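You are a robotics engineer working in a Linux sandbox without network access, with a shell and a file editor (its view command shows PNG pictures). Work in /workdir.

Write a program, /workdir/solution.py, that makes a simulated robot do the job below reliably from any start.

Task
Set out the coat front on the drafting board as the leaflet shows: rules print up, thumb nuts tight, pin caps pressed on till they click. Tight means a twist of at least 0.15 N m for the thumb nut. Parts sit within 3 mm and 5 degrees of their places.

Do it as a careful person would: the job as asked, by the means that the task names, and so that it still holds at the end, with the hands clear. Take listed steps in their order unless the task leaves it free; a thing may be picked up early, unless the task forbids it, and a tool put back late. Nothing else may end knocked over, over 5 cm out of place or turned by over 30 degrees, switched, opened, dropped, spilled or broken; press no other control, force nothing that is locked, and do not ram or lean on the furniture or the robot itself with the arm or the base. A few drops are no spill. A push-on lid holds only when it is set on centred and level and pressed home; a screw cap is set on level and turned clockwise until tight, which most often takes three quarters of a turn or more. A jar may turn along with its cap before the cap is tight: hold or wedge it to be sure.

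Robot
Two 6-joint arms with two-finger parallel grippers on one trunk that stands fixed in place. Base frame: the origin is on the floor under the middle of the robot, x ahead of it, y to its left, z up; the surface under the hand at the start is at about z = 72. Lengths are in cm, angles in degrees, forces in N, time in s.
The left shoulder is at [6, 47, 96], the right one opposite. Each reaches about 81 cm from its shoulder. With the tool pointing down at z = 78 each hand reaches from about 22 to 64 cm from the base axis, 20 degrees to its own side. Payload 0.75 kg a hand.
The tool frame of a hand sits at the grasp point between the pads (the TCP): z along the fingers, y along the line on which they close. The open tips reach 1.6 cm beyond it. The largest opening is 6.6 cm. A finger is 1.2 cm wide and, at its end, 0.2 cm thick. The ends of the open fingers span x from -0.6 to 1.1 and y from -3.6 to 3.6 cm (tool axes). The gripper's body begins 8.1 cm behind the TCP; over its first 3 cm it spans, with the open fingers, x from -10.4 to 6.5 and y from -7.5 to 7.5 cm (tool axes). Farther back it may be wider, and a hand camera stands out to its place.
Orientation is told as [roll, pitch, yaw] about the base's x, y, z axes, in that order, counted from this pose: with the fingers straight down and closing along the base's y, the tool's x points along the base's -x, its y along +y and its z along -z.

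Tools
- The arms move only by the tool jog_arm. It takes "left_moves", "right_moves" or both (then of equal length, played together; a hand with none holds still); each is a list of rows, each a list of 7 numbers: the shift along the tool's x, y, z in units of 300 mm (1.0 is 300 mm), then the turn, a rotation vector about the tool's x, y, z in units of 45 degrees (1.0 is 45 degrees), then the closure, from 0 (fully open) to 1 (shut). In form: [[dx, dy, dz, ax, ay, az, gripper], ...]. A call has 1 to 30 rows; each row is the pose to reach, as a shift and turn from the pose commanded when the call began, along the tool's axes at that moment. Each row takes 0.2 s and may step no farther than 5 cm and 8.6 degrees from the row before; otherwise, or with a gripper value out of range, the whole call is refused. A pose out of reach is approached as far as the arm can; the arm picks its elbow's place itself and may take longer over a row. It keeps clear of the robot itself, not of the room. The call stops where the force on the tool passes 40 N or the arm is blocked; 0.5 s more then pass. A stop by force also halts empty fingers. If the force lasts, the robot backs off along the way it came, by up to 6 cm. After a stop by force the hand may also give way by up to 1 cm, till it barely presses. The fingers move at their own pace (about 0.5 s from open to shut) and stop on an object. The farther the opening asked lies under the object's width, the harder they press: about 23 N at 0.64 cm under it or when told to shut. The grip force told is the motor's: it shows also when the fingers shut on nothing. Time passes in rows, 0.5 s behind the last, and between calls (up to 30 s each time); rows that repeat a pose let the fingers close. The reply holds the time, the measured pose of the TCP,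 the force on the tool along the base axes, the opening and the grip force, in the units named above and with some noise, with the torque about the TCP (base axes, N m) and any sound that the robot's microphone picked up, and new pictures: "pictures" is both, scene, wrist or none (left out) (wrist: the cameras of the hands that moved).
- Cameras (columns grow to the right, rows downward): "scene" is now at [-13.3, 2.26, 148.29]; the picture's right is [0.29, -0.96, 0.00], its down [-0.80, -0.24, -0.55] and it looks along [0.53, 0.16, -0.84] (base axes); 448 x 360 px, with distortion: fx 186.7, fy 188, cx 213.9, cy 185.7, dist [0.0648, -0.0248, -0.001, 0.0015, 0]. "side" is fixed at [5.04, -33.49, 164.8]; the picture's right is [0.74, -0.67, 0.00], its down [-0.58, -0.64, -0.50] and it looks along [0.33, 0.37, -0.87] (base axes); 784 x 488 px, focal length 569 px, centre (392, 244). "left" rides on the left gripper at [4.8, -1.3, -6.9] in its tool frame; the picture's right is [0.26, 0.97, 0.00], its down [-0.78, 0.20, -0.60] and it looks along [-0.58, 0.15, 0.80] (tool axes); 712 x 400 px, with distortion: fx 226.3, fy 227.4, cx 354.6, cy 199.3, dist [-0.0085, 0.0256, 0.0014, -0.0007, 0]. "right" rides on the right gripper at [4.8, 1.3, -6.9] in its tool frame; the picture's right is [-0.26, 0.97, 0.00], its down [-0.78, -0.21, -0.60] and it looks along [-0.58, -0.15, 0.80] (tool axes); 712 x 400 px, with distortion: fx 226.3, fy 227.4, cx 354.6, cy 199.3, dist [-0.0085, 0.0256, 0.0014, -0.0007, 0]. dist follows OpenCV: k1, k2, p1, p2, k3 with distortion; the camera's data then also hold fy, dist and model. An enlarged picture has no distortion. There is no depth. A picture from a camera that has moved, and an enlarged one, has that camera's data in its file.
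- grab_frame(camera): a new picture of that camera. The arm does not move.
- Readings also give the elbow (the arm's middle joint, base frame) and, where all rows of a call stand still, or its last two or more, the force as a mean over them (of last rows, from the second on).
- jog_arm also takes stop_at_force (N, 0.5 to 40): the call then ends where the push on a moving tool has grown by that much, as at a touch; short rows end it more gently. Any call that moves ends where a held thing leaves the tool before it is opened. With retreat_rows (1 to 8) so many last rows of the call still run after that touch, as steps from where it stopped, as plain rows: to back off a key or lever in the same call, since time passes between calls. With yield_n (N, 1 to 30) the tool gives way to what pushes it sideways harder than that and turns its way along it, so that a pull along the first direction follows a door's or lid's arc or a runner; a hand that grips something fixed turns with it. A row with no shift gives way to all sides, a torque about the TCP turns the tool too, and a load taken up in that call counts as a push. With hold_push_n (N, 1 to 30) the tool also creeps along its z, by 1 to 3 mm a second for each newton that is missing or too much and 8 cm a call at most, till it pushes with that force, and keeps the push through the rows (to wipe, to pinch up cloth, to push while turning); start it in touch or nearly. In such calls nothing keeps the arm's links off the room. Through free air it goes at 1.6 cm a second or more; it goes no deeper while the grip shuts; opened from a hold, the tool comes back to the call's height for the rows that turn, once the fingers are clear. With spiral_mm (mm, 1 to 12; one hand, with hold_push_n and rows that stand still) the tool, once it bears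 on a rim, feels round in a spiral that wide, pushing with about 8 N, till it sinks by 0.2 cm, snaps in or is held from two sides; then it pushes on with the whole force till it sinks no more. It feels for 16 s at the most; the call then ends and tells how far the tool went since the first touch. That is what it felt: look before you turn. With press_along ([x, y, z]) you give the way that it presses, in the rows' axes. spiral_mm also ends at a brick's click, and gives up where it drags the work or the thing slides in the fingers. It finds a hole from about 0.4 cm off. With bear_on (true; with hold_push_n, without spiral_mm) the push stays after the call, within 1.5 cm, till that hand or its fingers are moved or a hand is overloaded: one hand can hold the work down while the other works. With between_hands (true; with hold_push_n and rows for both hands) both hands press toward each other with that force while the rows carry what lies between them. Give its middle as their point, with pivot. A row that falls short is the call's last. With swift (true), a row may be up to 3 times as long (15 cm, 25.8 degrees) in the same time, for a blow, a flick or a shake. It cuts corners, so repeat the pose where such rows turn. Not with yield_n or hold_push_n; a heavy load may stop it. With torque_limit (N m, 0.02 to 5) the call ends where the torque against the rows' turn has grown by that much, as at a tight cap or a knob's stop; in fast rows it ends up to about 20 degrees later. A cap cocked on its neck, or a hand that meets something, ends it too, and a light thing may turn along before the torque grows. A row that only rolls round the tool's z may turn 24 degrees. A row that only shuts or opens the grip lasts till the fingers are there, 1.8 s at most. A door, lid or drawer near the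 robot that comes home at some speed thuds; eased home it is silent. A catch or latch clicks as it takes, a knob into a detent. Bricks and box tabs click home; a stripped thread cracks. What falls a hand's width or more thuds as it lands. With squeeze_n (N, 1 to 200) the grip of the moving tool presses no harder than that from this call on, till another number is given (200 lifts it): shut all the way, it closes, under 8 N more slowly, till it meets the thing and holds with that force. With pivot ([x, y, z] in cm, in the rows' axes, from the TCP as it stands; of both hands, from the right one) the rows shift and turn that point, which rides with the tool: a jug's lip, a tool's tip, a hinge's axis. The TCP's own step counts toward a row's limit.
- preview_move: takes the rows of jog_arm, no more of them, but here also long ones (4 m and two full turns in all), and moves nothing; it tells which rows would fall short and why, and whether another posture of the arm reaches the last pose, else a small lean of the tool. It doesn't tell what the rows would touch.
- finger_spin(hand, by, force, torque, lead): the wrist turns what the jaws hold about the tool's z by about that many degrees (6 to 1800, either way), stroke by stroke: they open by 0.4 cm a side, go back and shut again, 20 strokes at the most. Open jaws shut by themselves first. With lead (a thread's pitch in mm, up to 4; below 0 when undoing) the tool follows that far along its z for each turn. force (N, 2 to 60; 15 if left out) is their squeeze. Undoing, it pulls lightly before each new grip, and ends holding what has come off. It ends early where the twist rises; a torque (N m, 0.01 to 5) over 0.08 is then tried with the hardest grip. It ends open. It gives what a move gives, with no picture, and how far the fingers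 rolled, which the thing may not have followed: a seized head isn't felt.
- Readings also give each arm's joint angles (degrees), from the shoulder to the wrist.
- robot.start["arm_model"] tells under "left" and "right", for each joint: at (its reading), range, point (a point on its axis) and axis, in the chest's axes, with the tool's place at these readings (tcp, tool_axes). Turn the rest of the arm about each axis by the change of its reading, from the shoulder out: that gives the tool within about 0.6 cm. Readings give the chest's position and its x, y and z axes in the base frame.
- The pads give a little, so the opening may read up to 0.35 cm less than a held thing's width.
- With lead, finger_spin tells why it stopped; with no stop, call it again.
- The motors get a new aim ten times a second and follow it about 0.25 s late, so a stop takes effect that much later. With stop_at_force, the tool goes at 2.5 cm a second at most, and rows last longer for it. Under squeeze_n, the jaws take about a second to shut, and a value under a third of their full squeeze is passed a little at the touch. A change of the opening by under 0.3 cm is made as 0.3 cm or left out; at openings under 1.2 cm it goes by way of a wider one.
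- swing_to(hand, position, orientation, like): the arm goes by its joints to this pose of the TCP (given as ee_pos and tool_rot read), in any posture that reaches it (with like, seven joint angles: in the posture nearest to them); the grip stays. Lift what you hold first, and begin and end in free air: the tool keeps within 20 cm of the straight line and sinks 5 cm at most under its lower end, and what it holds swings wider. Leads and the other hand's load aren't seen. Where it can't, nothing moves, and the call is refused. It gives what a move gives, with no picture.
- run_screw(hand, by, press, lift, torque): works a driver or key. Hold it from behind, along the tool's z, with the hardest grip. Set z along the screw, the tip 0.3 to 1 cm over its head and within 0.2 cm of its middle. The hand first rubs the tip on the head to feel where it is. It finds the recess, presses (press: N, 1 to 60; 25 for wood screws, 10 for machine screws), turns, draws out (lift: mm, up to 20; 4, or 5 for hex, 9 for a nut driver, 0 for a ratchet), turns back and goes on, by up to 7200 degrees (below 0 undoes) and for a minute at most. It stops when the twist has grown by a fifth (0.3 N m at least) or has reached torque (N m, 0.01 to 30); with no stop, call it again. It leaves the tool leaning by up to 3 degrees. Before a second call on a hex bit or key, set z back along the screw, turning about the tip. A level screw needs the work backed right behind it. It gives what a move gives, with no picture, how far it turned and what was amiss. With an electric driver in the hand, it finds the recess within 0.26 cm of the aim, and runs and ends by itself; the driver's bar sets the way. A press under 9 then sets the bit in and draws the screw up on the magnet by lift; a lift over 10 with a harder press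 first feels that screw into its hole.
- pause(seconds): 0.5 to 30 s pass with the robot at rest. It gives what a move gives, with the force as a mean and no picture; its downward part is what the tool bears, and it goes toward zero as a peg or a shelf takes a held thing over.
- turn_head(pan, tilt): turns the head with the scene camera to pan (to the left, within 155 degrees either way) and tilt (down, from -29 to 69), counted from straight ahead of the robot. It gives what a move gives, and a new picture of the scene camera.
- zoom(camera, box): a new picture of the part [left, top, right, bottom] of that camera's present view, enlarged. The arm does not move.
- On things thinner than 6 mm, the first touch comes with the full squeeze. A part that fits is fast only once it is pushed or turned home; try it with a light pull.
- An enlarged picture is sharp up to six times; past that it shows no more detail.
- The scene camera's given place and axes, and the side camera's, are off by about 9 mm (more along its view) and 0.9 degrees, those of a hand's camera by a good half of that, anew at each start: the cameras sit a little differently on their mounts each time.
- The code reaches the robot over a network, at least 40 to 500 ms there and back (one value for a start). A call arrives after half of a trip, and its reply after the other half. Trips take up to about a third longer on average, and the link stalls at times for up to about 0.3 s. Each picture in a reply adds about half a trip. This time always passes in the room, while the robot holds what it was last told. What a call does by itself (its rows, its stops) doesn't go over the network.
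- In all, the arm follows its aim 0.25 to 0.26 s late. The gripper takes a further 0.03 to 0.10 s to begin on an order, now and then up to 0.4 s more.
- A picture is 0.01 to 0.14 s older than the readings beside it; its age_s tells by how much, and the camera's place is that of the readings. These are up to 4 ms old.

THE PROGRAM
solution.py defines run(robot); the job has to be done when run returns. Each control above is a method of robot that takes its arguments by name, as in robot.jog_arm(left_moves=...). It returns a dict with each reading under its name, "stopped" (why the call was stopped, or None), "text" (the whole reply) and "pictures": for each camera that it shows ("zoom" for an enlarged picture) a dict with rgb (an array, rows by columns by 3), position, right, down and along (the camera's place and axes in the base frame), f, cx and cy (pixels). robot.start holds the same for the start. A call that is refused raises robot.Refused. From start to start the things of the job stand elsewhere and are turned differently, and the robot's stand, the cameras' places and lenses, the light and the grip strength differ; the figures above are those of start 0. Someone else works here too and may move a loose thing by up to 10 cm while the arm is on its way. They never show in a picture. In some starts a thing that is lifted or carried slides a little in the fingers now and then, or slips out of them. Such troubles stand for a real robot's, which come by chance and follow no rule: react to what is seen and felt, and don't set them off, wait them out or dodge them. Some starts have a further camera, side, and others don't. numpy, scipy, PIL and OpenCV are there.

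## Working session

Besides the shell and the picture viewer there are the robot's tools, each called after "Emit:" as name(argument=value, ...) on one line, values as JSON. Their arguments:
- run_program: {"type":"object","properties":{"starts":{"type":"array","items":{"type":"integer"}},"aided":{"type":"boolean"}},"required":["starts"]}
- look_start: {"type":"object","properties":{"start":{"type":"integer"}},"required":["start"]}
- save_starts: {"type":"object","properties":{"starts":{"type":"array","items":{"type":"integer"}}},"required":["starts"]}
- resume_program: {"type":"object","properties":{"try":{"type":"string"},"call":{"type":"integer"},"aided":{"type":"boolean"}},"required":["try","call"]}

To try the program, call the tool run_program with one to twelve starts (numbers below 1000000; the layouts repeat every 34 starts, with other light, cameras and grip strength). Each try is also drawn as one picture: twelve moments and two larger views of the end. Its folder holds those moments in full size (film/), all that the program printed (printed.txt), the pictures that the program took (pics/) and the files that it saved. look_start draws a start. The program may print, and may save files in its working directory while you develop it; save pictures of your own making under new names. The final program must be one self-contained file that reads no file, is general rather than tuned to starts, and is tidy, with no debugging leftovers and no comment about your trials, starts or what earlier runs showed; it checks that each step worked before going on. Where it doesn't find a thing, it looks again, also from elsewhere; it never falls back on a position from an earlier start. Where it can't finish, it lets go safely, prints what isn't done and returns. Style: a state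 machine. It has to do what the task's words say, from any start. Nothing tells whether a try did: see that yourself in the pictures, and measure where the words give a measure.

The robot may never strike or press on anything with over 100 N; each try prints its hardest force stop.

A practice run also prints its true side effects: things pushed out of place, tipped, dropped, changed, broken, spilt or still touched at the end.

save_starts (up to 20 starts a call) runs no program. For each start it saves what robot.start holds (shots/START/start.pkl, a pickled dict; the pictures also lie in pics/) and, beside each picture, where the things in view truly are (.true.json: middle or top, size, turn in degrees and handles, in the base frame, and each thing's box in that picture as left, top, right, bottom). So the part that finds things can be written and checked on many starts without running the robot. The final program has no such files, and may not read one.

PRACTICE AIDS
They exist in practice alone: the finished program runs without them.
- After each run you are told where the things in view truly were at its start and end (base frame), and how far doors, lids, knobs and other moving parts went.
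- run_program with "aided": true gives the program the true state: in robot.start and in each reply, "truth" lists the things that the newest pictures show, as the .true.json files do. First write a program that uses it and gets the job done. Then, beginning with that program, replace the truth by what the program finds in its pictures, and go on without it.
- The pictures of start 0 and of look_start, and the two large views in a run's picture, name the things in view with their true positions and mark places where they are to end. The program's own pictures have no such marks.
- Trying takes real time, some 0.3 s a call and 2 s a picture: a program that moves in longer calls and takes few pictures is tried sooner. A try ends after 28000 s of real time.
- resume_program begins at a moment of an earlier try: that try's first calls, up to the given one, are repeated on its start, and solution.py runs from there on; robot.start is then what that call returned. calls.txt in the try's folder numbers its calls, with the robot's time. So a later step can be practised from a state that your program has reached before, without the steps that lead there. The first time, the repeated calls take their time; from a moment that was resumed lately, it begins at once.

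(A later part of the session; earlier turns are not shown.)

```bash
cd /workdir && cat src/40_arm.py src/45_setup.py
```

```text
# ----------------------------------------------------------------------------
# One arm: calibration against the board, and motion that allows for joint friction
# ----------------------------------------------------------------------------

FULL_OPENING = 6.6
WRIST_SPAN = 60.2
JOINT_RANGE = np.array([[-174, -103, 18, -174, -104, -174], [174, 69.8, 177, 174, 125, 174]]) * DEG
JOINT_STIFFNESS = np.array([34000, 34000, 34000, 6000, 6000, 6000])  # N cm for each radian


class Mishap(Exception):
    """Something went wrong on the way: the hand met an obstacle or lost what it held."""


class Calibration:
    """Joint offsets, camera mount and base offset of one arm, from its pictures of the board."""
    SPREAD = np.r_[np.full(6, 2.5 * DEG), np.full(3, 0.5), np.full(3, 0.6 * DEG),
                   1.5, 1.5, 1.0, 0.4 * DEG, 0.4 * DEG, 2 * DEG]
    MISFIT = np.linalg.inv(stiffness(0.04, 0.1))

    def __init__(self, shoulder):
        self.shoulder = shoulder
        self.x = np.zeros(18)
        self.sightings = []
        self.local = None

    def base(self):
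        return nudged(flat(*self.shoulder), self.x[12:]) @ flat(*-self.shoulder)

    def modelled(self, q):
        return self.base() @ forward(self.shoulder, q + self.x[:6])[0]

    def leftover(self, T):
        """What the last picture showed beyond the model; it fades with the distance from there."""
        if self.local is None:
            return np.zeros(6)
        where, twist = self.local
        apart = twist_between(where, T)
        return twist * np.exp(-(apart[:3] @ apart[:3]) / 12 ** 2 - (apart[3:] @ apart[3:]) / 0.5 ** 2)

    def tool(self, q):
        T = self.modelled(q)
        return nudged(T, self.leftover(T))

    def postures(self, T):
        """Joint readings and wrist spans for many tool poses."""
        q, span = inverse(self.shoulder, inv(self.base()) @ T)
        return q - self.x[:6], span

    def joints(self, T):
        """The joint readings at which the tool truly has the pose T, or comes nearest to it."""
        return np.clip(self.postures(nudged(T, -self.leftover(T)))[0], *JOINT_RANGE)

    def camera(self, tool, mount):
        return tool @ mount @ nudged(np.eye(4), self.x[6:12])

    def compare(self, sighting, board):
        """How far a sighting puts the board off, the derivative of that, and its uncertainty."""
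        q, mount, seen, covariance = sighting
        base, origin = self.base(), board[:3, 3]
        tool, points, axes = forward(self.shoulder, q + self.x[:6])
        tool, points, axes = base @ tool, apply(base, points), axes @ base[:3, :3].T
        camera = self.camera(tool, mount)
        J = np.hstack([np.vstack([np.cross(axes, origin - points).T, axes.T]),
                       twists_about(camera[:3, 3], camera[:3, :3], origin),
                       twists_about(self.shoulder, np.eye(3), origin)])
        lever = twists_about(tool[:3, 3], np.eye(3), origin)
        weight = np.linalg.inv(covariance + lever @ self.MISFIT @ lever.T)
        return twist_between(camera @ seen, board), J, weight, lever

    def learn(self, view, fit, board):
        covariance = np.linalg.inv(fit.information + stiffness(20, 60))
        sighting = (view.q, view.mount, inv(view.camera) @ fit.T, covariance)
        self.sightings = self.sightings[:14] + self.sightings[14:][-40:] + [sighting]
        for _ in range(3 if len(self.sightings) < 14 else 1):
            A, b = np.diag(self.SPREAD ** -2), -self.x / self.SPREAD ** 2
            for each in self.sightings:
                miss, J, weight, _ = self.compare(each, board)
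                trust = 1 if len(self.sightings) < 4 else 1 / (1 + miss @ weight @ miss / 30)
                A += trust * J.T @ weight @ J
                b += trust * J.T @ weight @ miss
            self.x = self.x + np.linalg.solve(A, b)
        miss, _, weight, lever = self.compare(sighting, board)
        self.local = self.modelled(view.q), self.MISFIT @ lever.T @ weight @ miss


class Slack:
    """How far each joint's command must lead it: its sag under gravity, and friction against its motion."""

    def __init__(self):
        self.x = np.array([[0, 0, -1.3, 0.3], [0, -1.2, -1.3, 0.7], [0, -0.3, 0, 0.45],
                           [0, 0, 0, 0.15], [0, -0.3, 0, 0.15], [0, 0, 0, 0.25]])[:, [0, 1, 3]] * DEG
        self.P = np.tile(np.diag(np.array([0.05, 0.3, 0.15]) * DEG) ** 2, (6, 1, 1))

    def terms(self, shoulder, q, sense):
        tool, points, axes = forward(shoulder, q)
        masses = [(points[2], 1.0, 2), (points[3], 1.0, 3), ((points[3] + tool[:3, 3]) / 2, 1.6, 5)]
        load = sum(weight * (np.arange(6) < carried_by) * np.einsum('ij,ij->i', axes, np.cross(at - points, -UP))
                   for at, weight, carried_by in masses)
        return np.c_[np.ones(6), load / [1, 150, 60, 16, 16, 1], sense]

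    def lead(self, terms):
        return (self.x * terms).sum(1)

    def learn(self, terms, lead, joints):
        for j in np.flatnonzero(joints):
            self.P[j, 0, 0] += (0.05 * DEG) ** 2
            spread = self.P[j] @ terms[j]
            gain = spread / (terms[j] @ spread + (0.1 * DEG) ** 2)
            self.x[j] += gain * (lead[j] - self.x[j] @ terms[j])
            self.P[j] -= np.outer(gain, spread)

    def forget(self):
        self.x[:, 0] = 0
        self.P[:, 0, :] = self.P[:, :, 0] = 0
        self.P[:, 0, 0] = (self.x[:, 2] + 0.1 * DEG) ** 2


class Arm:
    """Moves one hand to true poses, and takes pictures with it."""

    def __init__(self, robot, name, board):
        self.robot, self.name, self.board = robot, name, board
        self.side = 1 if name == 'left' else -1
        self.shoulder = np.array([6.0, 47.0 * self.side, 96.0])
        self.calibration, self.slack = Calibration(self.shoulder), Slack()
        self.closure, self.clicked = 0.0, False
        self.load = self.hold = self.mount = None
        self.read(robot.start)
        self.lose_command()

    def read(self, reply):
        self.reply = reply
        roll, pitch, yaw = np.array(reply[self.name + '_tool_rot']) * DEG
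        self.told = pose(rot(2, yaw) @ rot(1, pitch) @ rot(0, roll) @ DOWNWARD, reply[self.name + '_ee_pos'])
        q = np.array(reply[self.name + '_joint angles'])[[0, 1, 3, 4, 5, 6]] * DEG
        q[[0, 3, 5]] *= -self.side
        exact = inverse(self.shoulder, self.told, np.copysign(1, q[4]))[0]
        self.q = exact if np.abs(exact - q).max() < 0.6 * DEG else q
        self.opening = reply[self.name + '_opening']
        self.force = np.array(reply[self.name + '_contact_force'])

    def call(self, control, **arguments):
        self.read(getattr(self.robot, control)(**arguments))
        self.clicked |= any(word in str(self.reply.get('heard')) for word in ('snap', 'click'))
        return self.reply

    def lose_command(self):
        """After the robot has set the command itself, it is estimated anew from the readings."""
        self.slack.forget()
        self.command = self.q + self.slack.lead(self.slack.terms(self.shoulder, self.q, np.zeros(6)))

    @property
    def tool(self):
        return self.calibration.tool(self.q)

    @property
    def held(self):
        """The pose of the part in the hand."""
        return self.tool @ inv(self.hold)

    def set_opening(self, opening):
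        self.closure = float(np.clip(1 - opening / FULL_OPENING, 0, 1))

    def grip(self, opening):
        self.set_opening(opening)
        self.wait(2)

    def play(self, commands, **options):
        """Sends joint commands as rows of jog_arm."""
        commands = self.within_limits([np.clip(q, *JOINT_RANGE) for q in commands])
        while commands:
            start = inv(forward(self.shoulder, self.command)[0])
            steps = [start @ forward(self.shoulder, q)[0] for q in commands[:30]]
            rows = [np.r_[T[:3, 3] / 30, rotvec(T[:3, :3]) / (45 * DEG), self.closure].tolist() for T in steps]
            reply = self.call('jog_arm', **{self.name + '_moves': rows}, **(options if len(commands) <= 30 else {}))
            self.command, commands = commands[:30][-1], commands[30:]
            if reply['stopped'] or 'out of reach' in reply['text']:
                self.lose_command()
                raise Mishap(reply['stopped'] or 'a pose was out of reach')
        if self.load and self.opening < self.load.shape.width - 1.0:
            raise Mishap('the part has left the hand')

    def route(self, start, goal, pace):
        """Joint angles along a straight line of the TCP, one for each row, easing out at the end."""
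        A, B = forward(self.shoulder, start)[0], forward(self.shoulder, goal)[0]
        way = twist_between(A, B)
        length = max(np.linalg.norm(way[:3]) / pace, np.linalg.norm(way[3:]) / (6.5 * DEG),
                     np.abs(goal - start)[[0, 3, 4, 5]].sum() / (7.5 * DEG))
        if length <= 0.35:
            return [goal]
        count = int(np.ceil(length + 1.2))
        steps = np.minimum(1, np.minimum(np.arange(count) * 0.5 + 0.6, np.arange(count)[::-1] * 0.5 + 0.25))
        path = []
        for share in np.cumsum(steps)[:-1] / steps.sum():
            between = start + share * (goal - start)
            T = forward(self.shoulder, between)[0]
            T[:3, 3] = A[:3, 3] + share * way[:3]
            wrist = T[:3, 3] - HAND * T[:3, 2] - self.shoulder
            T[:3, 3] -= wrist * max(0, 1 - WRIST_SPAN / np.linalg.norm(wrist))
            q = inverse(self.shoulder, T, np.copysign(1, between[4]))[0]
            path.append(between + wrap(q - between))
        return path + [goal]

    def move(self, *goals, pace=4.0, **options):
        """Goes through the true tool poses given; pace is in cm for each row."""
        path = [self.q]
        for goal in goals:
            path += self.route(path[-1], self.calibration.joints(goal), pace)
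        self.follow(path[1:], **options)

    def follow(self, path, touching=False, dwell=0, **options):
        """Goes through joint angles, one set for each row; in free air it learns the slack from the outcome."""
        lead, commands, before = self.command - self.q, [], self.q
        for previous, q in zip([before] + path, path):
            moving = np.abs(q - previous) > 0.025 * DEG
            terms = self.slack.terms(self.shoulder, q, np.sign(q - previous))
            lead = np.where(moving, self.slack.lead(terms), lead)
            commands.append(q + lead)
        self.play(commands + commands[-1:] * dwell, **options)
        if not touching:
            self.slack.learn(terms, self.command - self.q, moving)
        trace_move(self, before, path[-1], terms, moving, not touching)  #D

    def push_down(self, point, newtons):
        """Strains the joints so that a point of the tool bears so much harder straight down."""
        _, points, axes = forward(self.shoulder, self.q + self.calibration.x[:6])
        strain = np.einsum('ij,ij->i', axes, np.cross(point - points, -UP)) * newtons / JOINT_STIFFNESS
        self.play([self.command + share * strain for share in (0.5, 1, 1)])

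    def within_limits(self, commands):
        """Halves the steps that are too long for one row."""
        result, waiting = [self.command], commands[::-1]
        while waiting:
            way = twist_between(forward(self.shoulder, result[-1])[0], forward(self.shoulder, waiting[-1])[0])
            if np.linalg.norm(way[:3]) < 4.7 and np.linalg.norm(way[3:]) < 8 * DEG:
                result.append(waiting.pop())
            else:
                waiting.append((result[-1] + waiting[-1]) / 2)
        return result[1:]

    def settle(self, goal, cm=0.08, degrees=0.6, tries=6):
        """Corrects the pose until the readings agree with the goal."""
        for _ in range(tries):
            miss = twist_between(self.tool, goal)
            if np.linalg.norm(miss[:3]) < cm and np.linalg.norm(miss[3:]) < degrees * DEG:
                return True
            self.move(goal, pace=1.0)
        return False

    def wait(self, rows=1, **options):
        self.play([self.command] * rows, **options)

    def swing(self, T):
        """Goes by the joints to a pose as the robot reads it; this also makes the command known."""
        R = T[:3, :3] @ DOWNWARD
        angles = np.array([np.arctan2(R[2, 1], R[2, 2]), -np.arcsin(R[2, 0]), np.arctan2(R[1, 0], R[0, 0])])
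        q = inverse(self.shoulder, T)[0]
        like = np.insert(q * [-self.side, 1, 1, -self.side, 1, -self.side], 2, 0)
        self.call('swing_to', hand=self.name, position=T[:3, 3].tolist(),
                  orientation=(angles / DEG).tolist(), like=(like / DEG).tolist())
        self.command = q

    def place_view(self, view):
        view.tool = self.calibration.tool(view.q)
        view.camera = self.calibration.camera(view.tool, view.mount)
        if self.load:
            self.load.T = view.tool @ inv(self.hold)

    def snapshot(self):
        """The hand camera's view, from the last reply if that has one."""
        if self.name not in self.reply.get('pictures', {}):
            self.wait(pictures='wrist')
        view = View(self.reply.pop('pictures')[self.name])
        view.q, view.opening = self.q, self.opening
        view.mount = self.mount = inv(forward(self.shoulder, self.q)[0]) @ view.told
        self.place_view(view)
        return view

    def enlarge(self, view, point, radius):
        """An enlarged picture of what lies within radius of a point; the hand has not moved since view."""
        half = np.clip(radius * view.focal[0] / max(apply(inv(view.camera), point)[2], 3), 34, 150) * np.array([1.78, 1])
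        corner = np.clip(view.project(point) - half, 0, np.array(view.rgb.shape[1::-1]) - 2 * half)
        box = np.r_[corner, corner + 2 * half].astype(int).tolist()
        close = View(self.robot.zoom(camera=self.name, box=box)['pictures']['zoom'])
        drift = view.camera @ inv(view.told) @ close.told @ inv(view.camera)
        close.camera, close.tool, close.opening = drift @ view.camera, drift @ view.tool, view.opening
        return close

    def look(self):
        """A view whose camera pose is corrected by the board, if enough of that is in sight."""
        view = self.snapshot()
        fit = fit_edges(view, self.board, self.board.T, stiffness(0.5, 1.0), (6, 3, 2))
        if fit.agreeing > 40 and fit.share > 0.55:
            self.calibration.learn(view, fit, self.board.T)
            self.place_view(view)
        view.board_fit = fit  #D
        return view


def comfortable(q, span, longest, shoulder_limit=68.5):
    """Whether postures keep away from the joints' ends and from the singular ones."""
    return ((span < longest) & (np.abs(q[..., 0]) < 150 * DEG) & (q[..., 1] > -70 * DEG) & (q[..., 1] < shoulder_limit * DEG)
            & (q[..., 2] < 160 * DEG) & (np.abs(q[..., 3]) < 120 * DEG) & (q[..., 4] > 14 * DEG)
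            & (q[..., 4] < 120 * DEG) & (np.abs(q[..., 5]) < 168 * DEG))


def find_board(robot, board):
    """Finds the board with the head camera; the world frame is then tied to this pose."""
    for pan, tilt in ((10, 52), (-20, 50), (35, 50), (5, 38)):
        wide = View(robot.turn_head(pan=pan, tilt=tilt)['pictures']['scene'])
        size = np.array(wide.rgb.shape[1::-1])
        for y in (14, -14, 42):
            centre = np.array([46.0, y, BOARD_Z])
            corner = np.clip(wide.project(centre) - size / 5, 0, size * 0.6)
            box = np.r_[corner, corner + size * 0.4].astype(int).tolist()
            view = View(robot.zoom(camera='scene', box=box)['pictures']['zoom'])
            for guess in board.guesses(view, centre, 42)[:4]:
                fit = fit_edges(view, board, guess, stiffness(1, 1), (8, 4, 2))
                log('board', fit.seen, fit.agreeing, fit.T[:3, 3], heading(fit.T[:2, 0]) / DEG)  #D
                if fit.agreeing > 230 and fit.share > 0.55:
                    board.T = flat(*fit.T[:2, 3], BOARD_Z, heading(fit.T[:2, 0]))
                    return True
    return False


def viewpoints(arm, mount, count):
    """Widely differing, safe tool poses from which the hand camera sees the board."""
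    random, board, n = np.random.default_rng(0), arm.board.T, 6000
    ys = sorted([board[1, 3] - 6 * arm.side, 46 * arm.side if arm.side > 0 else -30])
    places = random.uniform([26, ys[0], 82], [board[0, 3] + 4, ys[1], 102], (n, 3))
    angles = random.uniform([-180, -20, -20], [180, 45, 20], (n, 3)) * DEG
    T = poses(tool_down(angles[:, 0], angles[:, 1]) @ rot(0, angles[:, 2]), places)
    q, span = inverse(arm.shoulder, T)
    good = comfortable(q, span, 57.5) & (np.abs(q[:, 3]) < 60 * DEG) & (q[:, 4] > 25 * DEG)
    T, q = T[good], q[good]
    body = carry(T, np.vstack([finger_points(FULL_OPENING)[::3], BODY]))
    rear = arm.board.corners()[:, 0].max()
    good = ((body[..., 2] > 81) & (body[..., 0] < rear - 2) & ((body[..., 0] > 23) | (body[..., 2] > 90))).all(1)
    marks = apply(board, grid(np.linspace(-15, 15, 5), np.linspace(-10, 10, 4), [0]))
    cameras = T @ mount
    seen = np.einsum('nji,nmj->nmi', cameras[:, :3, :3], marks - cameras[:, None, :3, 3])
    x, y = (seen[..., k] / np.maximum(seen[..., 2], 0.01) for k in (0, 1))
    in_sight = ((np.abs(x) < 1.25) & (y > -0.83) & ((y < -0.1) | ((np.abs(x) < 0.35) & (y < 0.6)))).mean(1)
    sight_line = cameras[:, :3, 3] - board[:3, 3]
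    distance = np.linalg.norm(sight_line, axis=1)
    good &= (in_sight > 0.65) & (sight_line[:, 2] > 0.55 * distance) & (distance < 46)
    T, q = T[good], q[good] * [2, 2, 1.5, 1, 1, 0.6]
    chosen = [np.argmin((distance - 30 * in_sight)[good])]
    while len(chosen) < min(count, len(T)):
        chosen.append(np.linalg.norm(q[:, None] - q[chosen], axis=2).min(1).argmax())
    tour = chosen[:1]
    while len(tour) < len(chosen):
        tour.append(min(set(chosen) - set(tour), key=lambda k: np.abs(q[k] - q[tour[-1]]).max()))
    return T[tour]


def calibrate(arm):
    """Shows the board to the hand camera from many postures; False if too few views fit."""
    random = np.random.default_rng(0)
    for T in viewpoints(arm, arm.snapshot().mount, 14):
        arm.move(T, pictures='wrist')
        view = arm.snapshot()
        doubt = 1 / (1 + len(arm.calibration.sightings))
        for attempt in range(25):
            jolt = np.zeros(6) if attempt == 0 else random.normal(size=6) * [2, 2, 1, 0.03, 0.03, 0.05] * doubt ** 0.5
            reaches = (28, 14, 7, 3, 2) if doubt > 0.2 or attempt else (10, 5, 3, 2)
            fit = fit_edges(view, arm.board, nudged(arm.board.T, jolt), stiffness(1, 2), reaches)
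            if fit.agreeing > 120 and fit.share > 0.7:
                arm.calibration.learn(view, fit, arm.board.T)
                break
        if attempt: log(keep(view, 'cal_' + arm.name, fit), arm.name, 'cal', attempt, fit.seen, fit.agreeing)  #D
    log(arm.name, 'x', arm.calibration.x[:6] / DEG, tw(arm.calibration.x[6:12]), tw(arm.calibration.x[12:]), '\n', arm.slack.x.T / DEG)  #D
    return len(arm.calibration.sightings) >= 7
```

```bash
cd /workdir && cat src/50_parts.py
```

```text
# ----------------------------------------------------------------------------
# What the parts look like. A part's frame: middle of its underside, z up
# ----------------------------------------------------------------------------

SPINS = np.arange(0, -360, -10) * DEG  # clockwise, as a nut is screwed on


class Shape:
    """An edge model with a colour: log red and log blue over green, which sheen pales."""
    OUTLINE, CREASE, HOLE, BARE = range(4)

    def __init__(self, name, chroma, palest, levels=(0, 9)):
        self.name, self.chroma, self.palest, self.levels = name, np.array(chroma, np.float32), palest, levels

    def likeness(self, logs, slack=1.0):
        chroma, level = logs[..., ::2] - logs[..., 1:2], logs.mean(-1)
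        share = np.clip(chroma @ self.chroma / (self.chroma @ self.chroma + 1e-9), self.palest, 1.5)
        off = ((chroma - share[..., None] * self.chroma) ** 2).sum(-1) + (level - np.clip(level, *self.levels)) ** 2
        spread = slack * (0.09 + 0.07 * share * np.linalg.norm(self.chroma))
        return np.exp(-0.5 * off / spread ** 2) * np.minimum(0.3 + share, 1) ** 2

    def tint(self, view, points):
        """How like the colour the picture is at those of the points that it shows."""
        points = points[view.shows(points)]
        if not len(points):
            return 0.0
        return float(self.likeness(view.sample(view.log, view.project(points)[None]), 1.7).mean())

    def image(self, view):
        return view.log

    def score(self, profiles, at, kinds, scale):
        logs = cv2.blur(profiles, (3, 1))
        level, like = np.exp(logs), self.likeness(logs, 2.3)
        bright = level.mean(-1)
        step = np.linalg.norm(level[:, at - 2] - level[:, at + 2], axis=-1)
        inside, outside = np.maximum(like[:, at - 4], like[:, at - 7]), like[:, at + 5]
        member = np.clip(inside * 3, 0.4, 1)
        darker = np.clip(3 * (1 - bright[:, at + 3] / bright[:, at - 3]), 0, 1)
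        gate = np.choose(kinds[:, None], [member * np.clip(1.3 - outside / (inside + 0.02), 0.2, 1),
                                          member * 0.6, member * (0.3 + 0.7 * darker), np.full(inside.shape, 0.5)])
        contrast = step / (np.maximum(bright[:, at - 4], bright[:, at + 4]) + 20)
        return step, np.clip((contrast - 0.04) / 0.2, 0, 1) * gate

    def fit(self, view, T, prior, reaches, anchor=None):
        fit = fit_edges(view, self, T, prior, reaches, anchor)
        fit.merit = self.merit(view, fit) if fit.seen else 0.0
        fit.inputs = (self.name, T, prior, reaches, anchor, fit.T, fit.merit)  #D
        return fit

    def best_fit(self, view, T, prior, starts=8, reaches=(6, 3, 2)):
        """The best of several fits begun around T, as far off as the prior allows."""
        random = np.random.default_rng(0)
        best = self.fit(view, T, prior, reaches)
        for jolt in random.multivariate_normal(np.zeros(6), np.linalg.inv(prior), starts):
            if best.merit < 0.9:
                best = max(best, self.fit(view, nudged(T, jolt), prior, reaches, T))
        return best

    def middle_of(self, T):
        return apply(T, self.middle)

    def doubt(self, T, level, height, degrees):
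        """Information matrix of a resting part's pose that is known to within so many cm and degrees."""
        lever = twists_about(self.middle_of(T), T[:3, :3], T[:3, 3])
        lever[:3, :3] = np.eye(3)
        spread = np.r_[level, level, height, np.minimum(self.looseness * degrees, 15) * DEG]
        return np.linalg.inv(lever * spread ** 2 @ lever.T)


class Plate(Shape):
    """A flat rule with holes."""
    height = 0.5

    def __init__(self, name, outline, spine, width, holes, *colour):
        super().__init__(name, *colour)
        self.outline, self.spine, self.width = outline, np.array(spine), width
        self.holes = np.c_[holes, np.zeros((len(holes), 2))]
        self.rim = polyline(outline, 0.3, True)
        self.bores = np.vstack([polyline(circle(hole[:2], 0.355, 12, 0, -2 * np.pi), 1, True) for hole in self.holes])
        self.radius = np.linalg.norm(outline, axis=1).max()
        cells = grid(np.arange(-15, 15, 0.13), np.arange(-5, 2, 0.13), [self.height])
        depth = np.array([cv2.pointPolygonTest(np.float32(outline), (x, y), True) for x, y, _ in cells])
        self.surface, self.inner = cells[depth > 0], cells[depth > 0.25][::11]
        self.middle = self.surface.mean(0) - UP * self.height / 2
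        self.hull = self.rim[::4, :3]
        self.straight = len(outline) == 4
        self.reversible = self.straight and abs(sum(holes)) < 0.1
        self.looseness = np.array([0.05 if self.straight else 0.4, 0.6, 1])
        self.holds, self.hold_costs = self.grasps()

    def grasps(self):
        """Tool poses, in the part's frame, that pinch it edge to edge, and what speaks against each."""
        at, flip, tilt = grid(np.arange(len(self.spine)), [0, 180], np.arange(-50, 51, 5)).T
        yaw = heading(np.gradient(self.spine, axis=0).T)[at] + flip * DEG
        R = tool_down(yaw, tilt * DEG)
        tips = np.c_[self.spine[at], FINGER[-1, 1] * np.abs(np.sin(tilt * DEG)) - 0.05]
        unseen = ((tips[:, None] - self.hull) * rot(2, yaw)[:, None, :, 0]).sum(2).max(1) - 5.5
        offset = np.linalg.norm(tips[:, :2] - self.middle[:2], axis=1)
        return poses(R, tips - R @ [PAD, 0, TIP])[:, None], (offset / 6) ** 2 + np.maximum(unseen, 0) / 8

    def edges(self, view, T):
        top, bottom = (view.project(apply(T, self.rim[:, :3] + z * UP)) for z in (self.height, 0))
        facing = ((apply(inv(T), view.camera[:3, 3]) - self.rim[:, :3]) * self.rim[:, 6:]).sum(1) > 0
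        run = view.project(apply(T, self.rim[:, :3] + 0.01 * self.rim[:, 3:6])) - bottom
        depth = np.abs(((top - bottom) * run[:, ::-1]) @ [1, -1]) / (np.linalg.norm(run, axis=1) + 1e-9)
        deep = facing & (depth > 3)
        groups = [(self.rim[~facing], 1, self.OUTLINE), (self.rim[facing & ~deep], 0.5, self.OUTLINE),
                  (self.rim[deep], 0, self.OUTLINE), (self.rim[deep], 1, self.CREASE), (self.bores, 1, self.HOLE)]
        return visible(view, T, [(rows + np.r_[0, 0, share * self.height, np.zeros(6)], kind) for rows, share, kind in groups])

    def merit(self, view, fit):
        """From 0 to 1: how well outline, holes and colour bear the fit out."""
        outline, holes = (fit.agrees[fit.kinds == kind] for kind in (self.OUTLINE, self.HOLE))
        fit.in_sight = len(outline) / len(self.rim)
        fit.parts = outline.sum() / (len(outline) + 2), holes.sum() / (len(holes) + 1), self.tint(view, apply(fit.T, self.inner))  #D
        return (outline.sum() / (len(outline) + 2) * min(1.0, 0.4 + 0.85 * hole_share(fit))
                * min(1.0, 0.3 + 1.3 * self.tint(view, apply(fit.T, self.inner))))

    def paint(self, mask, view, T):
        for z in (0, self.height):
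            fill(mask, view.project(apply(T, self.rim[:, :3] + z * UP)))

    def guesses(self, view, centre, half):
        """Poses within half of centre at which the colour matches the outline; best first."""
        scale, size = 3, int(3 * self.radius + 6)
        plan, points = likeness_plan(self, view, centre + self.height * UP, half + size / scale, scale)
        found = []
        for yaw in np.arange(0, 180 if self.straight else 360, 4) * DEG if (plan > 0.3).sum() > 30 else ():
            drawing = np.zeros((2 * size + 1, 2 * size + 1), np.float32)
            fill(drawing, (self.outline @ rot(2, yaw)[:2, :2].T * scale)[:, ::-1] + size)
            around = cv2.dilate(drawing, np.ones((5, 5))) - drawing
            match = cv2.matchTemplate(plan, drawing / drawing.sum() - 0.8 * around / around.sum(), cv2.TM_CCORR)
            found += [(value, yaw, points[row + size, column + size]) for value, row, column in peaks(match, 2, 5)]
        result = []
        for value, yaw, point in sorted(found, key=lambda entry: -entry[0]):
            if value > 0.06 and len(result) < 4 and all(np.linalg.norm(point - T[:3, 3]) > 2.5 for T in result):
                result.append(flat(*point[:2], centre[2], yaw))
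        return result

    def detect(self, view, centre, half):
        """Fits of the part within half of centre, which is at the height of what it lies on."""
        fits = []
        for guess in self.guesses(view, centre, half):
            fit = self.fit(view, guess, self.doubt(guess, 1.5, 0.8, 6), (10, 5, 3, 2))
            if self.straight and fit.merit > 0.12:
                fit = self.slid(view, fit)
            fits.append(fit)
        return fits

    def slid(self, view, fit):
        """The best fit of a straight rule that is slid along itself, or turned end for end."""
        steps = np.arange(-6, 6.1, 0.15)
        ring = np.c_[circle((0, 0), 0.6, 8), np.full(8, self.height)]
        end = np.abs(self.outline[0, 0])
        marks = [(hole + self.height * UP, hole + ring) for hole in self.holes]
        marks += [([side * (end + 0.45), 0, self.height], [[side * (end - 0.3), 0, self.height]]) for side in (-1, 1)]
        for T in [fit.T] + [fit.T @ flat(0, 0, 0, np.pi)] * (not self.reversible):
            contrast = np.zeros(len(steps))
            for bare, coloured in marks:
                points = apply(T, np.vstack([bare, coloured]) + steps[:, None, None] * [1, 0, 0])
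                like = self.likeness(logs := view.sample(view.log, view.project(points)), 1.7)
                apart = np.minimum(np.abs(logs[:, 1:] - logs[:, :1]).max(2), 0.4)
                contrast += (like[:, 1:] * apart).mean(1) * view.shows(points[:, 0])
            for step in steps[np.argmax(contrast)], 0:
                fit = max(fit, self.fit(view, T @ flat(step, 0, 0), self.doubt(T, 0.5, 0.8, 3), (6, 3, 2)),
                          key=lambda each: each.merit + hole_share(each))
        return fit


class Round(Shape):
    """A turned part: a coloured body and what sticks out below it, each given by its profile of (radius, z)."""
    looseness = np.array([1, 1, 15])

    def __init__(self, name, profiles, sides, top, bottom, *colour):
        super().__init__(name, *colour)
        self.sides = sides
        self.pieces = [np.vstack([np.c_[circle((0, 0), r, sides), np.full(sides, z)] for r, z in profile]) for profile in profiles]
        self.radius, self.base, self.height = self.pieces[0][:, 0].max(), profiles[0][0][1], profiles[0][-1][1]
        self.width, self.middle, self.holes = 2 * self.radius, UP * (self.base + self.height) / 2, np.zeros((1, 3))
        self.faces = [[(polyline(circle((0, 0), abs(r), sides)[::int(np.sign(r))], 0.14, True) + np.r_[z * UP, np.zeros(6)],
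                        self.CREASE if r > 0 else self.HOLE) for r in radii] for radii, z in ((top, self.height), (bottom, 0))]
        cells = grid(*[np.arange(-1.3, 1.31, 0.13)] * 2, np.linspace(0, self.height, 21))
        bounds = np.array([point for profile in profiles[::-1] for point in profile]).T
        self.surface = cells[np.hypot(*cells.T[:2]) <= np.interp(cells[:, 2], bounds[1], bounds[0])]
        self.inner = self.middle + grid(*[[-0.45, 0, 0.45]] * 2, [-0.2, 0.2]) * self.radius
        self.hull = np.vstack(self.pieces)[::sides // 4]
        R = tool_down(SPINS, np.arange(-180, 180, 5)[:, None] * DEG)
        self.holds, self.hold_costs = poses(R, self.middle - R @ [PAD, 0, TIP - 0.35]), np.zeros(len(R))

    def hulls(self, view, T):
        for piece in self.pieces:
            pixels = view.project(apply(T, piece)).astype(np.float32)
            order = cv2.convexHull(pixels, returnPoints=False).ravel()
            yield piece[order], pixels[order]

    def edges(self, view, T):
        hulls, groups = list(self.hulls(view, T)), []
        eye = apply(inv(T), view.camera[:3, 3])[2]
        in_front = 0 if eye > self.base else len(hulls) - 1

        def depth_in(hull, rows):
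            return np.array([cv2.pointPolygonTest(hull[1], tuple(u), True) for u in view.project(apply(T, rows[:, :3]))])

        for k, (corners, _) in enumerate(hulls):
            steps = np.roll(corners, -1, 0) - corners
            ends = np.cumsum(np.linalg.norm(steps, axis=1))
            marks = np.arange(0.07, ends[-1], 0.14)
            at = np.searchsorted(ends, marks)
            along = steps[at] / np.linalg.norm(steps[at], axis=1, keepdims=True)
            points = corners[at] + steps[at] - along * (ends[at] - marks)[:, None]
            rows = np.c_[points, along, points - corners.mean(0)]
            if k != in_front:
                rows = rows[depth_in(hulls[in_front], rows) < -1.5]
            groups.append((rows, self.BARE if k else self.OUTLINE))
        if not -1 < eye < self.height + 1:
            groups += [(rows[depth_in(hulls[0], rows) > 3], kind) for rows, kind in self.faces[int(eye < 0)]]
        return visible(view, T, groups)

    def merit(self, view, fit):
        """From 0 to 1: how well outline, other edges and colour bear the fit out."""
        outline, others = fit.agrees[fit.kinds == self.OUTLINE], fit.agrees[fit.kinds != self.OUTLINE]
        fit.in_sight = view.shows(apply(fit.T, self.hull)).mean()
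        fit.parts = outline.sum() / (len(outline) + 2), (others.sum() + 3) / (len(others) + 4), self.tint(view, apply(fit.T, self.inner))  #D
        return (outline.sum() / (len(outline) + 2) * min(1.0, 0.6 + 0.5 * (others.sum() + 3) / (len(others) + 4))
                * min(1.0, 0.35 + 1.5 * self.tint(view, apply(fit.T, self.inner))))

    def paint(self, mask, view, T):
        for _, pixels in self.hulls(view, T):
            fill(mask, pixels)

    def spots(self, view, centre, half):
        """Middles of round patches of the colour within half of centre; best first."""
        scale = 5
        plan, points = likeness_plan(self, view, centre + self.middle, half, scale)
        blob = cv2.GaussianBlur(plan, (0, 0), 0.55 * self.radius * scale) - cv2.GaussianBlur(plan, (0, 0), 1.5 * self.radius * scale)
        return [points[row, column] for value, row, column in peaks(blob, 12, int(1.6 * self.radius * scale)) if value > 0.07]

    def attitudes(self, view, middle, reaches, spread=0.8):
        """Fits of the part around a middle: upright, upside down and lying in every direction."""
        turns = [np.eye(3), rot(0, np.pi)] + [rot(2, yaw) @ rot(1, np.pi / 2) for yaw in np.arange(12) * 30 * DEG]
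        for k, R in enumerate(turns):
            T = pose(R, middle - R @ self.middle)
            yield self.fit(view, T, self.doubt(T, spread, spread, 2 if k < 2 else 12), reaches)

    def detect(self, view, centre, half):
        """Fits of the part within half of centre, which is at the height of what it lies on."""
        fits = []
        for spot in self.spots(view, centre, half):
            tried = []
            for fit in self.attitudes(view, spot, (5, 3, 2)):
                tried.append(fit)
                if not 0.25 < tried[0].merit < 0.8:
                    break
            fits.append(max(tried, key=lambda fit: fit.merit + 0.05 * fit.T[2, 2]))
        return fits


def hole_share(fit):
    holes = fit.agrees[fit.kinds == Shape.HOLE]
    return holes.sum() / (len(holes) + 1)


def visible(view, T, groups):
    """Edge points in sight as fit_edges takes them, from groups of (rows, kind)."""
    rows = np.vstack([group for group, _ in groups])
    kinds = np.concatenate([np.full(len(group), kind) for group, kind in groups])
    seen = view.shows(apply(T, rows[:, :3]), 0.08)
    return rows[seen, :3], rows[seen, 3:6], rows[seen, 6:], kinds[seen]


def fill(mask, pixels):
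    cv2.fillPoly(mask, [np.round(np.clip(pixels, -3000, 3000) * 16).astype(np.int32)], 1, shift=4)


def peaks(image, count, apart):
    image = image.copy()
    for _ in range(count):
        row, column = np.unravel_index(image.argmax(), image.shape)
        yield image[row, column], row, column
        cv2.circle(image, (int(column), int(row)), apart, -1, -1)


def likeness_plan(shape, view, centre, half, scale):
    """Seen from above, how like the shape's colour each point is; 0 where it is out of sight."""
    logs, points = view.plan(view.log, centre, half, scale)
    coarse = points[::3, ::3]
    seen = view.shows(coarse.reshape(-1, 3), 0.3).reshape(coarse.shape[:2]).astype(np.float32)
    return (shape.likeness(logs) * cv2.resize(seen, logs.shape[:2])).astype(np.float32), points


def armhole(*colour):
    t = np.linspace(0, 1, 60)[:, None]
    spine = (1 - t) ** 3 * [-5.7, 0] + 3 * t * (1 - t) * ((1 - t) * [-2.17, -6.9] + t * [2.73, -1.15]) + t ** 3 * [5.7, 0]
    mask = np.zeros((700, 1600), np.uint8)
    for centre, radius in [(point, 0.7) for point in spine] + [(spine[0], 1.05), (spine[-1], 1.05)]:
        cv2.circle(mask, tuple(np.round((centre + [8, 5]) * 100).astype(int).tolist()), round(radius * 100), 1, -1)
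    contour = cv2.findContours(mask, cv2.RETR_EXTERNAL, cv2.CHAIN_APPROX_NONE)[0][0]
    outline = cv2.approxPolyDP(contour, 1.6, True)[::-1, 0] / 100 - [8, 5]
    return Plate('armhole template', outline, spine[10:51:4], 1.4, [-5.7, 5.7], *colour)


def rule(name, length, holes, *colour):
    spine = [(x, 0) for x in np.linspace(-0.44, 0.44, 15) * length]
    return Plate(name, rectangle((0, 0), length, 2.0), spine, 2.0, holes, *colour)


LONG = rule('long rule', 28.8, [-13, -7.6, 1.6, 13], (0.59, -0.70), 0.65)
TOP_RULE = rule('top rule', 16.2, [-6.5, -0.4, 6.5], (0, 0), 1, (5.2, 9))
CHEST_RULE = rule('chest rule', 16.2, [-6.5, 6.5], (0.85, -0.11), 0.4)
WAIST_RULE = rule('waist rule', 16.2, [-6.5, 6.5], (-0.42, 0.36), 0.4)
POCKET_RULE = rule('pocket rule', 16.2, [-6.5, 6.5], (0.09, -0.85), 0.3)
LAPEL = rule('lapel rule', 23.9, [-10.74, 10.74], (-0.6, -0.48), 0.6)
ARMHOLE = armhole((0.36, 0.62), 0.25)
NUT = Round('thumb nut', [[(1.3, 0.5), (1.3, 1.5)], [(0.6, 0), (0.6, 0.5)]], 12, [1.3, -0.33], [-0.33], (0.27, -1.15), 0.5)
CAP = Round('pin cap', [[(0.8, 0), (0.8, 1.5), (0.773, 1.6), (0.7, 1.673), (0.6, 1.7)]], 32, [], [-0.33], (0.06, -0.07), 1, (3.0, 4.75))
PEG = Round('button peg', [[(0.8, 1.2), (0.8, 2.75), (0.767, 2.875), (0.675, 2.967), (0.55, 3.0)],
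                           [(0.26, 0), (0.4, 0.1), (0.4, 1.2)]], 32, [], [], (0.45, 0.2), 0.22)
```

```bash
cd /workdir && cat src/60_scene.py src/70_plan.py src/debug.py
```

```text
# ----------------------------------------------------------------------------
# The scene: where the parts are, where they belong, and what stands in the way
# ----------------------------------------------------------------------------

class Thing:
    """A part that has been seen; place is set once it sits where it belongs."""

    def __init__(self, shape, T, quality=1.0):
        self.shape, self.T, self.quality, self.place = shape, T, quality, None

    @property
    def middle(self):
        return self.shape.middle_of(self.T)

    def covers(self, point, margin):
        return np.linalg.norm(apply(self.T, self.shape.surface[::3])[:, :2] - point[:2], axis=1).min() < margin


class Place:
    """Where a part belongs, and how far above that it first meets its pins or its hole."""

    def __init__(self, board, shape, x, y, z, yaw=0.0):
        self.shape, self.T, self.failures, self.thing = shape, board.T @ flat(x, y, z, yaw), 0, None
        holes = apply(flat(x, y, z, yaw), shape.holes)[:, :2]
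        tips = [height for pin, height in PINS.items() if np.linalg.norm(holes - pin, axis=1).min() < 0.1]
        self.entry, self.last_entry = max(tips, default=0) - z, min(tips, default=0) - z
        self.poses = [self.T] + [self.T @ flat(0, 0, 0, np.pi)] * (isinstance(shape, Plate) and shape.reversible)


def leaflet(board):
    """The places of all parts in the leaflet's order; within a step, the one farthest away comes first."""
    lapel = np.array([[WAIST, FRONT], [TOP, -0.4]])
    steps = [[(LONG, 0.5, y, 0) for y in (SIDE, FRONT)],
             [(CHEST_RULE, CHEST, 0, 0.5, np.pi / 2), (TOP_RULE, TOP, 0, 0.5, np.pi / 2)],
             [(POCKET_RULE, POCKET, 0, 0.5, np.pi / 2), (WAIST_RULE, WAIST, 0, 0.5, np.pi / 2)],
             [(LAPEL, *lapel.mean(0), 1.0, heading(lapel[1] - lapel[0]))],
             [(ARMHOLE, (CHEST + TOP) / 2, SIDE, 1.0)],
             [(NUT, *pin, PINS[pin] - 0.8) for pin in STUDS],
             [(CAP, *pin, PINS[pin] - 0.8) for pin in PINS if pin not in STUDS],
             [(PEG, *hole, -PEG.base) for hole in BUTTONHOLES]]
    return [place for step in steps for place in sorted((Place(board, *entry) for entry in step), key=lambda p: -p.T[0, 3])]


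def at_rest(shape, T):
    """A fitted pose with a slight lean, which is mere noise, taken out."""
    axis = T[:3, 2]
    if abs(axis[2]) < np.cos((3 if isinstance(shape, Plate) else 12) * DEG):
        return T
    R = turn(np.cross(axis, np.sign(axis[2]) * UP)) @ T[:3, :3]
    return pose(R, shape.middle_of(T) - R @ shape.middle)


class Terrain:
    """How high things stand, on a grid: exactly, and widened by a narrow and a wide margin."""
    CELL, CORNER, SIZE = 0.2, np.array([0.0, -75.0]), (450, 800)

    def __init__(self, board, without=None):
        self.exact = np.full(self.SIZE, TABLE_Z, np.float32)
        corners = board.corners()
        cv2.fillPoly(self.exact, [self.cells(corners)[:, ::-1].copy()], BOARD_Z)
        clouds = [apply(thing.T, thing.shape.surface) for thing in board.things if thing is not without]
        clouds += [apply(board.T, grid([-0.2, 0, 0.2], [-0.2, 0, 0.2], [height]) + (*pin, 0)) for pin, height in PINS.items()]
        for cloud in clouds:
            np.maximum.at(self.exact, tuple(self.cells(cloud).T), cloud[:, 2])
        x, y = (self.CORNER[k] + np.indices(self.SIZE)[k] * self.CELL for k in (0, 1))
        self.exact[x < 20] = 83.0  # the robot's own stand
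        behind = (x - corners[:, 0].max() - 7.5) * (np.abs(y - board.T[1, 3]) < 24)
        self.exact = np.maximum(self.exact, TABLE_Z + np.minimum(2 * behind, 36), dtype=np.float32)  # the leaflet
        self.narrow, self.wide = self.widened(0.4), self.widened(1.4)
        self.roomy = np.maximum(self.wide, BOARD_Z)
        known = np.zeros(self.SIZE, np.uint8)
        cv2.fillConvexPoly(known, cv2.convexHull(self.cells(np.vstack(clouds + [corners]))[:, ::-1].copy()), 1)
        beyond = cv2.distanceTransform(1 - known, cv2.DIST_L2, 3) * self.CELL
        self.unknown = np.maximum(self.roomy, TABLE_Z + np.minimum(1.5 * (beyond - 4), 12))

    def cells(self, points):
        return np.clip(np.rint((points[..., :2] - self.CORNER) / self.CELL).astype(np.int32), 0, np.int32(self.SIZE) - 1)

    def widened(self, margin):
        size = 2 * round(margin / self.CELL) + 1
        return cv2.dilate(self.exact, cv2.getStructuringElement(cv2.MORPH_ELLIPSE, (size, size)))

    def heights(self, layer, points):
        cells = self.cells(points)
        return layer[cells[..., 0], cells[..., 1]]

    def gap(self, layer, points):
        """How far each set of points keeps above a layer."""
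        return (points[..., 2] - self.heights(layer, points)).min(-1)


# ----------------------------------------------------------------------------
# Planning: which arm takes a part how, and where it puts it down on the way
# ----------------------------------------------------------------------------

PLAY = 1.3  # how much wider than a part the fingers open around it
Move = namedtuple('Move', 'arm source hold target final sweep')


def effort(arm, terrain, T, fingers, floor=-np.inf, shoulder_limit=69.0):
    """How awkward each of many tool poses is; inf where the arm can't take it or would touch something."""
    q, span = arm.calibration.postures(T)
    cost = ((np.arccos(np.clip(-T[:, 2, 2], -1, 1)) / (28 * DEG)) ** 2 + np.exp(np.minimum(span - 59.3, 9) / 0.8)
            + np.exp((q[:, 1] / DEG - shoulder_limit + 1.5) / 1.5) + (q[:, 3] / (70 * DEG)) ** 2
            + (q[:, 5] / (160 * DEG)) ** 6 + np.exp((20 - q[:, 4] / DEG) / 5) + np.exp((q[:, 4] / DEG - 116) / 4))
    cost[~comfortable(q, span, 60.1, shoulder_limit)] = np.inf
    floor, open_to_it = np.broadcast_to(floor, len(T)), np.flatnonzero(np.isfinite(cost))
    for rows in np.array_split(open_to_it, len(open_to_it) // 3000 + 1):
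        tips, body = carry(T[rows], fingers), carry(T[rows], BODY)
        room = terrain.gap(terrain.roomy, body)
        free = (terrain.gap(terrain.narrow, tips) > -0.15) & (tips[..., 2].min(1) > floor[rows] - 0.15) & (room > 0.3)
        cost[rows] += (np.where(free, 0, np.inf) + 1.2 * np.clip(-terrain.gap(terrain.wide, tips), 0, 0.8)
                       + np.clip(2.5 - room, 0, 2) + 0.4 * np.clip(-terrain.gap(terrain.unknown, body), 0, 5))
    return cost


def hold_efforts(arm, terrain, shape, stations):
    """The effort of each hold of a part at each of its stations, by station, hold and spin."""
    upward = np.einsum('ni,csij->ncsj', stations[:, 2, :3], shape.holds[..., :3, :3])
    n, c, s = np.nonzero((upward[..., 2] < -0.5) & (np.abs(upward[..., 1]) < (0.5 if isinstance(shape, Plate) else 0.12)))
    floor = carry(stations, shape.hull)[..., 2].min(1)
    cost = np.full(upward.shape[:3], np.inf)
    cost[n, c, s] = effort(arm, terrain, stations[n] @ shape.holds[c, s], finger_points(shape.width - 0.1, PLAY), floor[n])
    return cost


def strokes(cost):
    """For a nut on its stud, by hold and spin: the effort and the length of the best stroke that begins there."""
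    worst = np.maximum.accumulate([np.roll(cost, -k, -1) for k in range(19)])[3:]
    sweeps = np.arange(3, 19) * 10 * DEG
    total = worst + 1.5 / sweeps[:, None, None]
    return total.min(0), sweeps[total.argmin(0)]


def resting_spots(board, terrain, shape):
    """Poses on the board, between the arms, where a part can be put down; and what speaks against each."""
    if isinstance(shape, Plate):
        turns, count = rot(2, np.arange(0, 180 if shape.straight else 360, 15) * DEG), 240
    else:
        turns, count = np.array([np.eye(3)] + [rot(2, yaw) @ rot(1, np.pi / 2) for yaw in np.arange(12) * 30 * DEG]), 30
    centres = apply(board.T, grid(np.arange(-15, 15.1, 1.5), np.arange(-10, 10.1, 1.25), [0]))
    centres = centres[np.argsort(np.hypot(centres[:, 0] - 6, np.abs(centres[:, 1]) + 47))]
    keep_off = terrain.widened(0.8)
    for hole in terrain.cells(apply(board.T, np.c_[BUTTONHOLES, [0, 0]])):
        cv2.circle(keep_off, hole[::-1].tolist(), 4, BOARD_Z + 3, -1)
    directions, spots, costs = circle((0, 0), 1, 8), [], []
    for R in board.T[:3, :3] @ turns:
        outline = (shape.surface[::7] - shape.middle) @ R.T
        footprints = centres[:, None] + outline
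        level = terrain.heights(keep_off, footprints).max(1)
        bears = terrain.heights(terrain.exact, footprints) > level[:, None] - 0.05
        extents = outline[:, :2] @ directions.T
        stable = (np.where(bears[..., None], extents, 0).max(1) > 0.6 * extents.max(0)).all(1)
        stable &= (level > BOARD_Z - 0.1) & (level < BOARD_Z + 1.1) if isinstance(shape, Plate) else bears.all(1) & (level == BOARD_Z)
        lying = R[2, 2] < 0.5
        for k in np.flatnonzero(stable)[:count // len(turns) if isinstance(shape, Plate) else count // (1 + 2 * lying)]:
            T = pose(R, centres[k] - R @ shape.middle)
            spots.append(raised(T, level[k] - apply(T, shape.hull)[:, 2].min()))
            costs.append(3.0 + 2.0 * lying)
    return np.reshape(spots, (-1, 4, 4)), np.array(costs)


def plan(arms, board, thing, place, misses):
    """The first move on the cheapest way of a part to its place, or None; misses are grasps that have failed."""
    shape, terrain = thing.shape, Terrain(board, without=thing)
    source = thing.T
    if isinstance(shape, Round) and abs(source[2, 2]) < 0.97:
        source = spun(source, pose(rot(2, heading(source[:2, 2])) @ rot(1, np.arccos(source[2, 2]))))
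    stations, first_spot = np.array([source] + place.poses), 1 + len(place.poses)
    cost = np.array([hold_efforts(arm, terrain, shape, stations) for arm in arms])
    sweeps = np.zeros(cost[:, 1].shape)
    if shape is NUT:
        cost[:, 1], sweeps = zip(*map(strokes, cost[:, 1]))
    for miss in misses:
        cost[:, 0] += 1.5 * np.exp(-(((source @ shape.holds - miss) * [3, 3, 3, 0.4]) ** 2).sum((-1, -2)))
    to_go = np.r_[np.inf, np.zeros(len(place.poses))]
    best = cost.min(-1) + shape.hold_costs / 2
    if (best[:, :1] + best[:, 1:]).min() > 4:
        spots, spot_costs = resting_spots(board, terrain, shape)
        stations, to_go = np.concatenate([stations, spots]), np.r_[to_go, np.full(len(spots), np.inf)]
        cost = np.concatenate([cost, [hold_efforts(arm, terrain, shape, spots) for arm in arms]], 1)
        best = cost.min(-1) + shape.hold_costs / 2
        for _ in range(2):
            onward = (best + to_go[:, None]).min(1, keepdims=True)
            to_go[first_spot:] = spot_costs + (best[:, first_spot:] + onward).min((0, 2))
    total = best[:, :1] + best + to_go[:, None]
    if not np.isfinite(total.min()):
        return None
    a, n, c = np.unravel_index(total.argmin(), total.shape)
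    take, put = cost[a, 0, c].argmin(), cost[a, n, c].argmin()
    plan.note = (total.min(), best[a, 0, c], best[a, n, c], to_go[n])  #D
    return Move(arms[a], source @ flat(0, 0, 0, SPINS[take]), shape.holds[c, 0],
                stations[n] @ flat(0, 0, 0, SPINS[put]), n < first_spot, sweeps[a][c, put])


def easiest(arms, terrain, candidates, fingers, favourite=None, **limits):
    """The arm and tool pose of least effort; candidates gives each arm's poses and what speaks against them."""
    options = []
    for arm in arms:
        T, cost = candidates(arm)
        cost = cost + effort(arm, terrain, T, fingers, **limits) + 0.7 * (arm is not favourite)
        options.append((cost.min(), arm, T[cost.argmin()]))
    cost, arm, T = min(options, key=lambda option: option[0])
    return (arm, T) if np.isfinite(cost) else (None, None)

import pickle, time, os, traceback
np.set_printoptions(precision=2, suppress=True, linewidth=200)
_OUT = open('out.txt', 'a') if not os.environ.get('OFFLINE') else None
_MOVES = []
_N = [0]
def log(*a):
    print(*a, file=_OUT, flush=True)
def tw(d): return np.r_[d[:3] * 10, d[3:] / DEG]
def trace_move(arm, before, goal, terms, moved, free):
    _MOVES.append((arm.name, before, goal, arm.q, arm.command, terms, moved, free, arm.reply['time'], arm.force, arm.slack.x.copy()))
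def dump(name, obj):
    pickle.dump(obj, open(name, 'wb'))
def keep(view, tag, *fits, **extra):
    view.marks = [f.marks for f in fits + (getattr(view, 'board_fit', None),) if hasattr(f, 'marks')]
    _N[0] += 1
    os.makedirs('v', exist_ok=True)
    d = {k: v for k, v in view.__dict__.items() if k in ('focal', 'centre', 'dist', 'told', 'camera', 'tool', 'opening', 'q', 'mount', 'marks')}
    d['png'] = cv2.imencode('.png', view.rgb[..., ::-1])[1]
    d.update(extra); d['inputs'] = [f.inputs for f in fits if hasattr(f, 'inputs')]
    dump('v/%04d_%s.pkl' % (_N[0], tag), d)
    return _N[0]
def load(f):
    d = pickle.load(open(f, 'rb'))
    v = View.__new__(View)
    v.__dict__.update(d)
    v.rgb = np.ascontiguousarray(cv2.imdecode(d['png'], 1)[..., ::-1])
    v.log = np.log(v.rgb.astype(np.float32) + 12)
    return v
def drawn(v, z=1):
    im = cv2.resize(v.rgb[..., ::-1], None, fx=z, fy=z, interpolation=cv2.INTER_CUBIC)
    for u, ok in getattr(v, 'marks', []):
        for a, g in zip(u, ok):
            a = np.clip((a + .5) * z - .5, -50, 5000)
            cv2.circle(im, (int(round(a[0] * 16)), int(round(a[1] * 16))), 14, (255, 255, 0) if g else (0, 0, 255), -1, cv2.LINE_AA, 4)
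    return im
class Counted:
    def __init__(self, robot):
        self._robot, self.start, self.Refused, self.n, self.last = robot, robot.start, robot.Refused, 0, robot.start
    def __getattr__(self, name):
        def call(**a):
            self.n += 1
            try: r = getattr(self._robot, name)(**a)
            except self.Refused as e:
                log('REFUSED', name, e); raise
            if 'left_joint angles' in r: self.last = {k: r.get(k) for k in ('time', 'left_joint angles', 'right_joint angles')}
            t = r['text']
            _TEXT.write('#%d %s %s\n%s\n' % (self.n, name, {k: (len(v), np.round(v[-1], 4).tolist()) if k.endswith('_moves') else v for k, v in a.items()}, t)); _TEXT.flush()
            return r
        return call
_TEXT = open('text.txt', 'a') if not os.environ.get('OFFLINE') else None
def _key(r): return np.r_[r['time'], r['left_joint angles'], r['right_joint angles']]
def checkpoint(robot, state, tag=''):
    names = {id(v): k for k, v in globals().items() if isinstance(v, (type, Shape))}
    class P(pickle.Pickler):
        def persistent_id(self, o): return 'robot' if o is robot else ('drop' if isinstance(o, View) else names.get(id(o)))
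    os.makedirs('ck', exist_ok=True)
    with open('ck/%05d.pkl' % robot.n, 'wb') as f: P(f).dump(state)
    with open('ck/index.txt', 'a') as f: print(robot.n, *_key(robot.last), file=f)
    log('== checkpoint call', robot.n, 't', robot.last['time'], tag)
def restore(robot):
    import glob
    if robot.start['time'] < 1: return None
    best = (9e9,)
    for f in glob.glob('/workdir/runs/*/ck/index.txt'):
        for row in np.loadtxt(f, ndmin=2):
            best = min(best, (np.abs(row[1:] - _key(robot.start)).sum(), f, int(row[0])))
    log('restore', best)
    robot.n = best[2]
    return unpickle(best[1].replace('index.txt', '%05d.pkl' % best[2]), robot)
def unpickle(path, robot=None):
    class U(pickle.Unpickler):
        def persistent_load(self, k): return robot if k == 'robot' else None if k == 'drop' else globals()[k]
    return U(open(path, 'rb')).load()
STOP = [None]
def trace_state(job):
    r = job.robot
    if job.state.name in ('CHOOSE', 'TIGHTEN', 'PRESS', 'PICK', 'SEARCH', 'INSERT'): checkpoint(r, job, job.state.name + ' %d ' % sum(bool(p.thing) for p in job.places) + (job.place.shape.name if job.place else ''))
    else: log('==', job.state.name, 'call', r.n, 't', r.last['time'])
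    if STOP[0] and STOP[0](job): job.state = State.FINISH; STOP[0] = None
def debug_run(robot):
    robot = Counted(robot)
    job = restore(robot) or Job(robot)
    try: job.run()
    except Exception:
        log(traceback.format_exc()); print(traceback.format_exc()[-600:])
    dump('moves.pkl', _MOVES)
```

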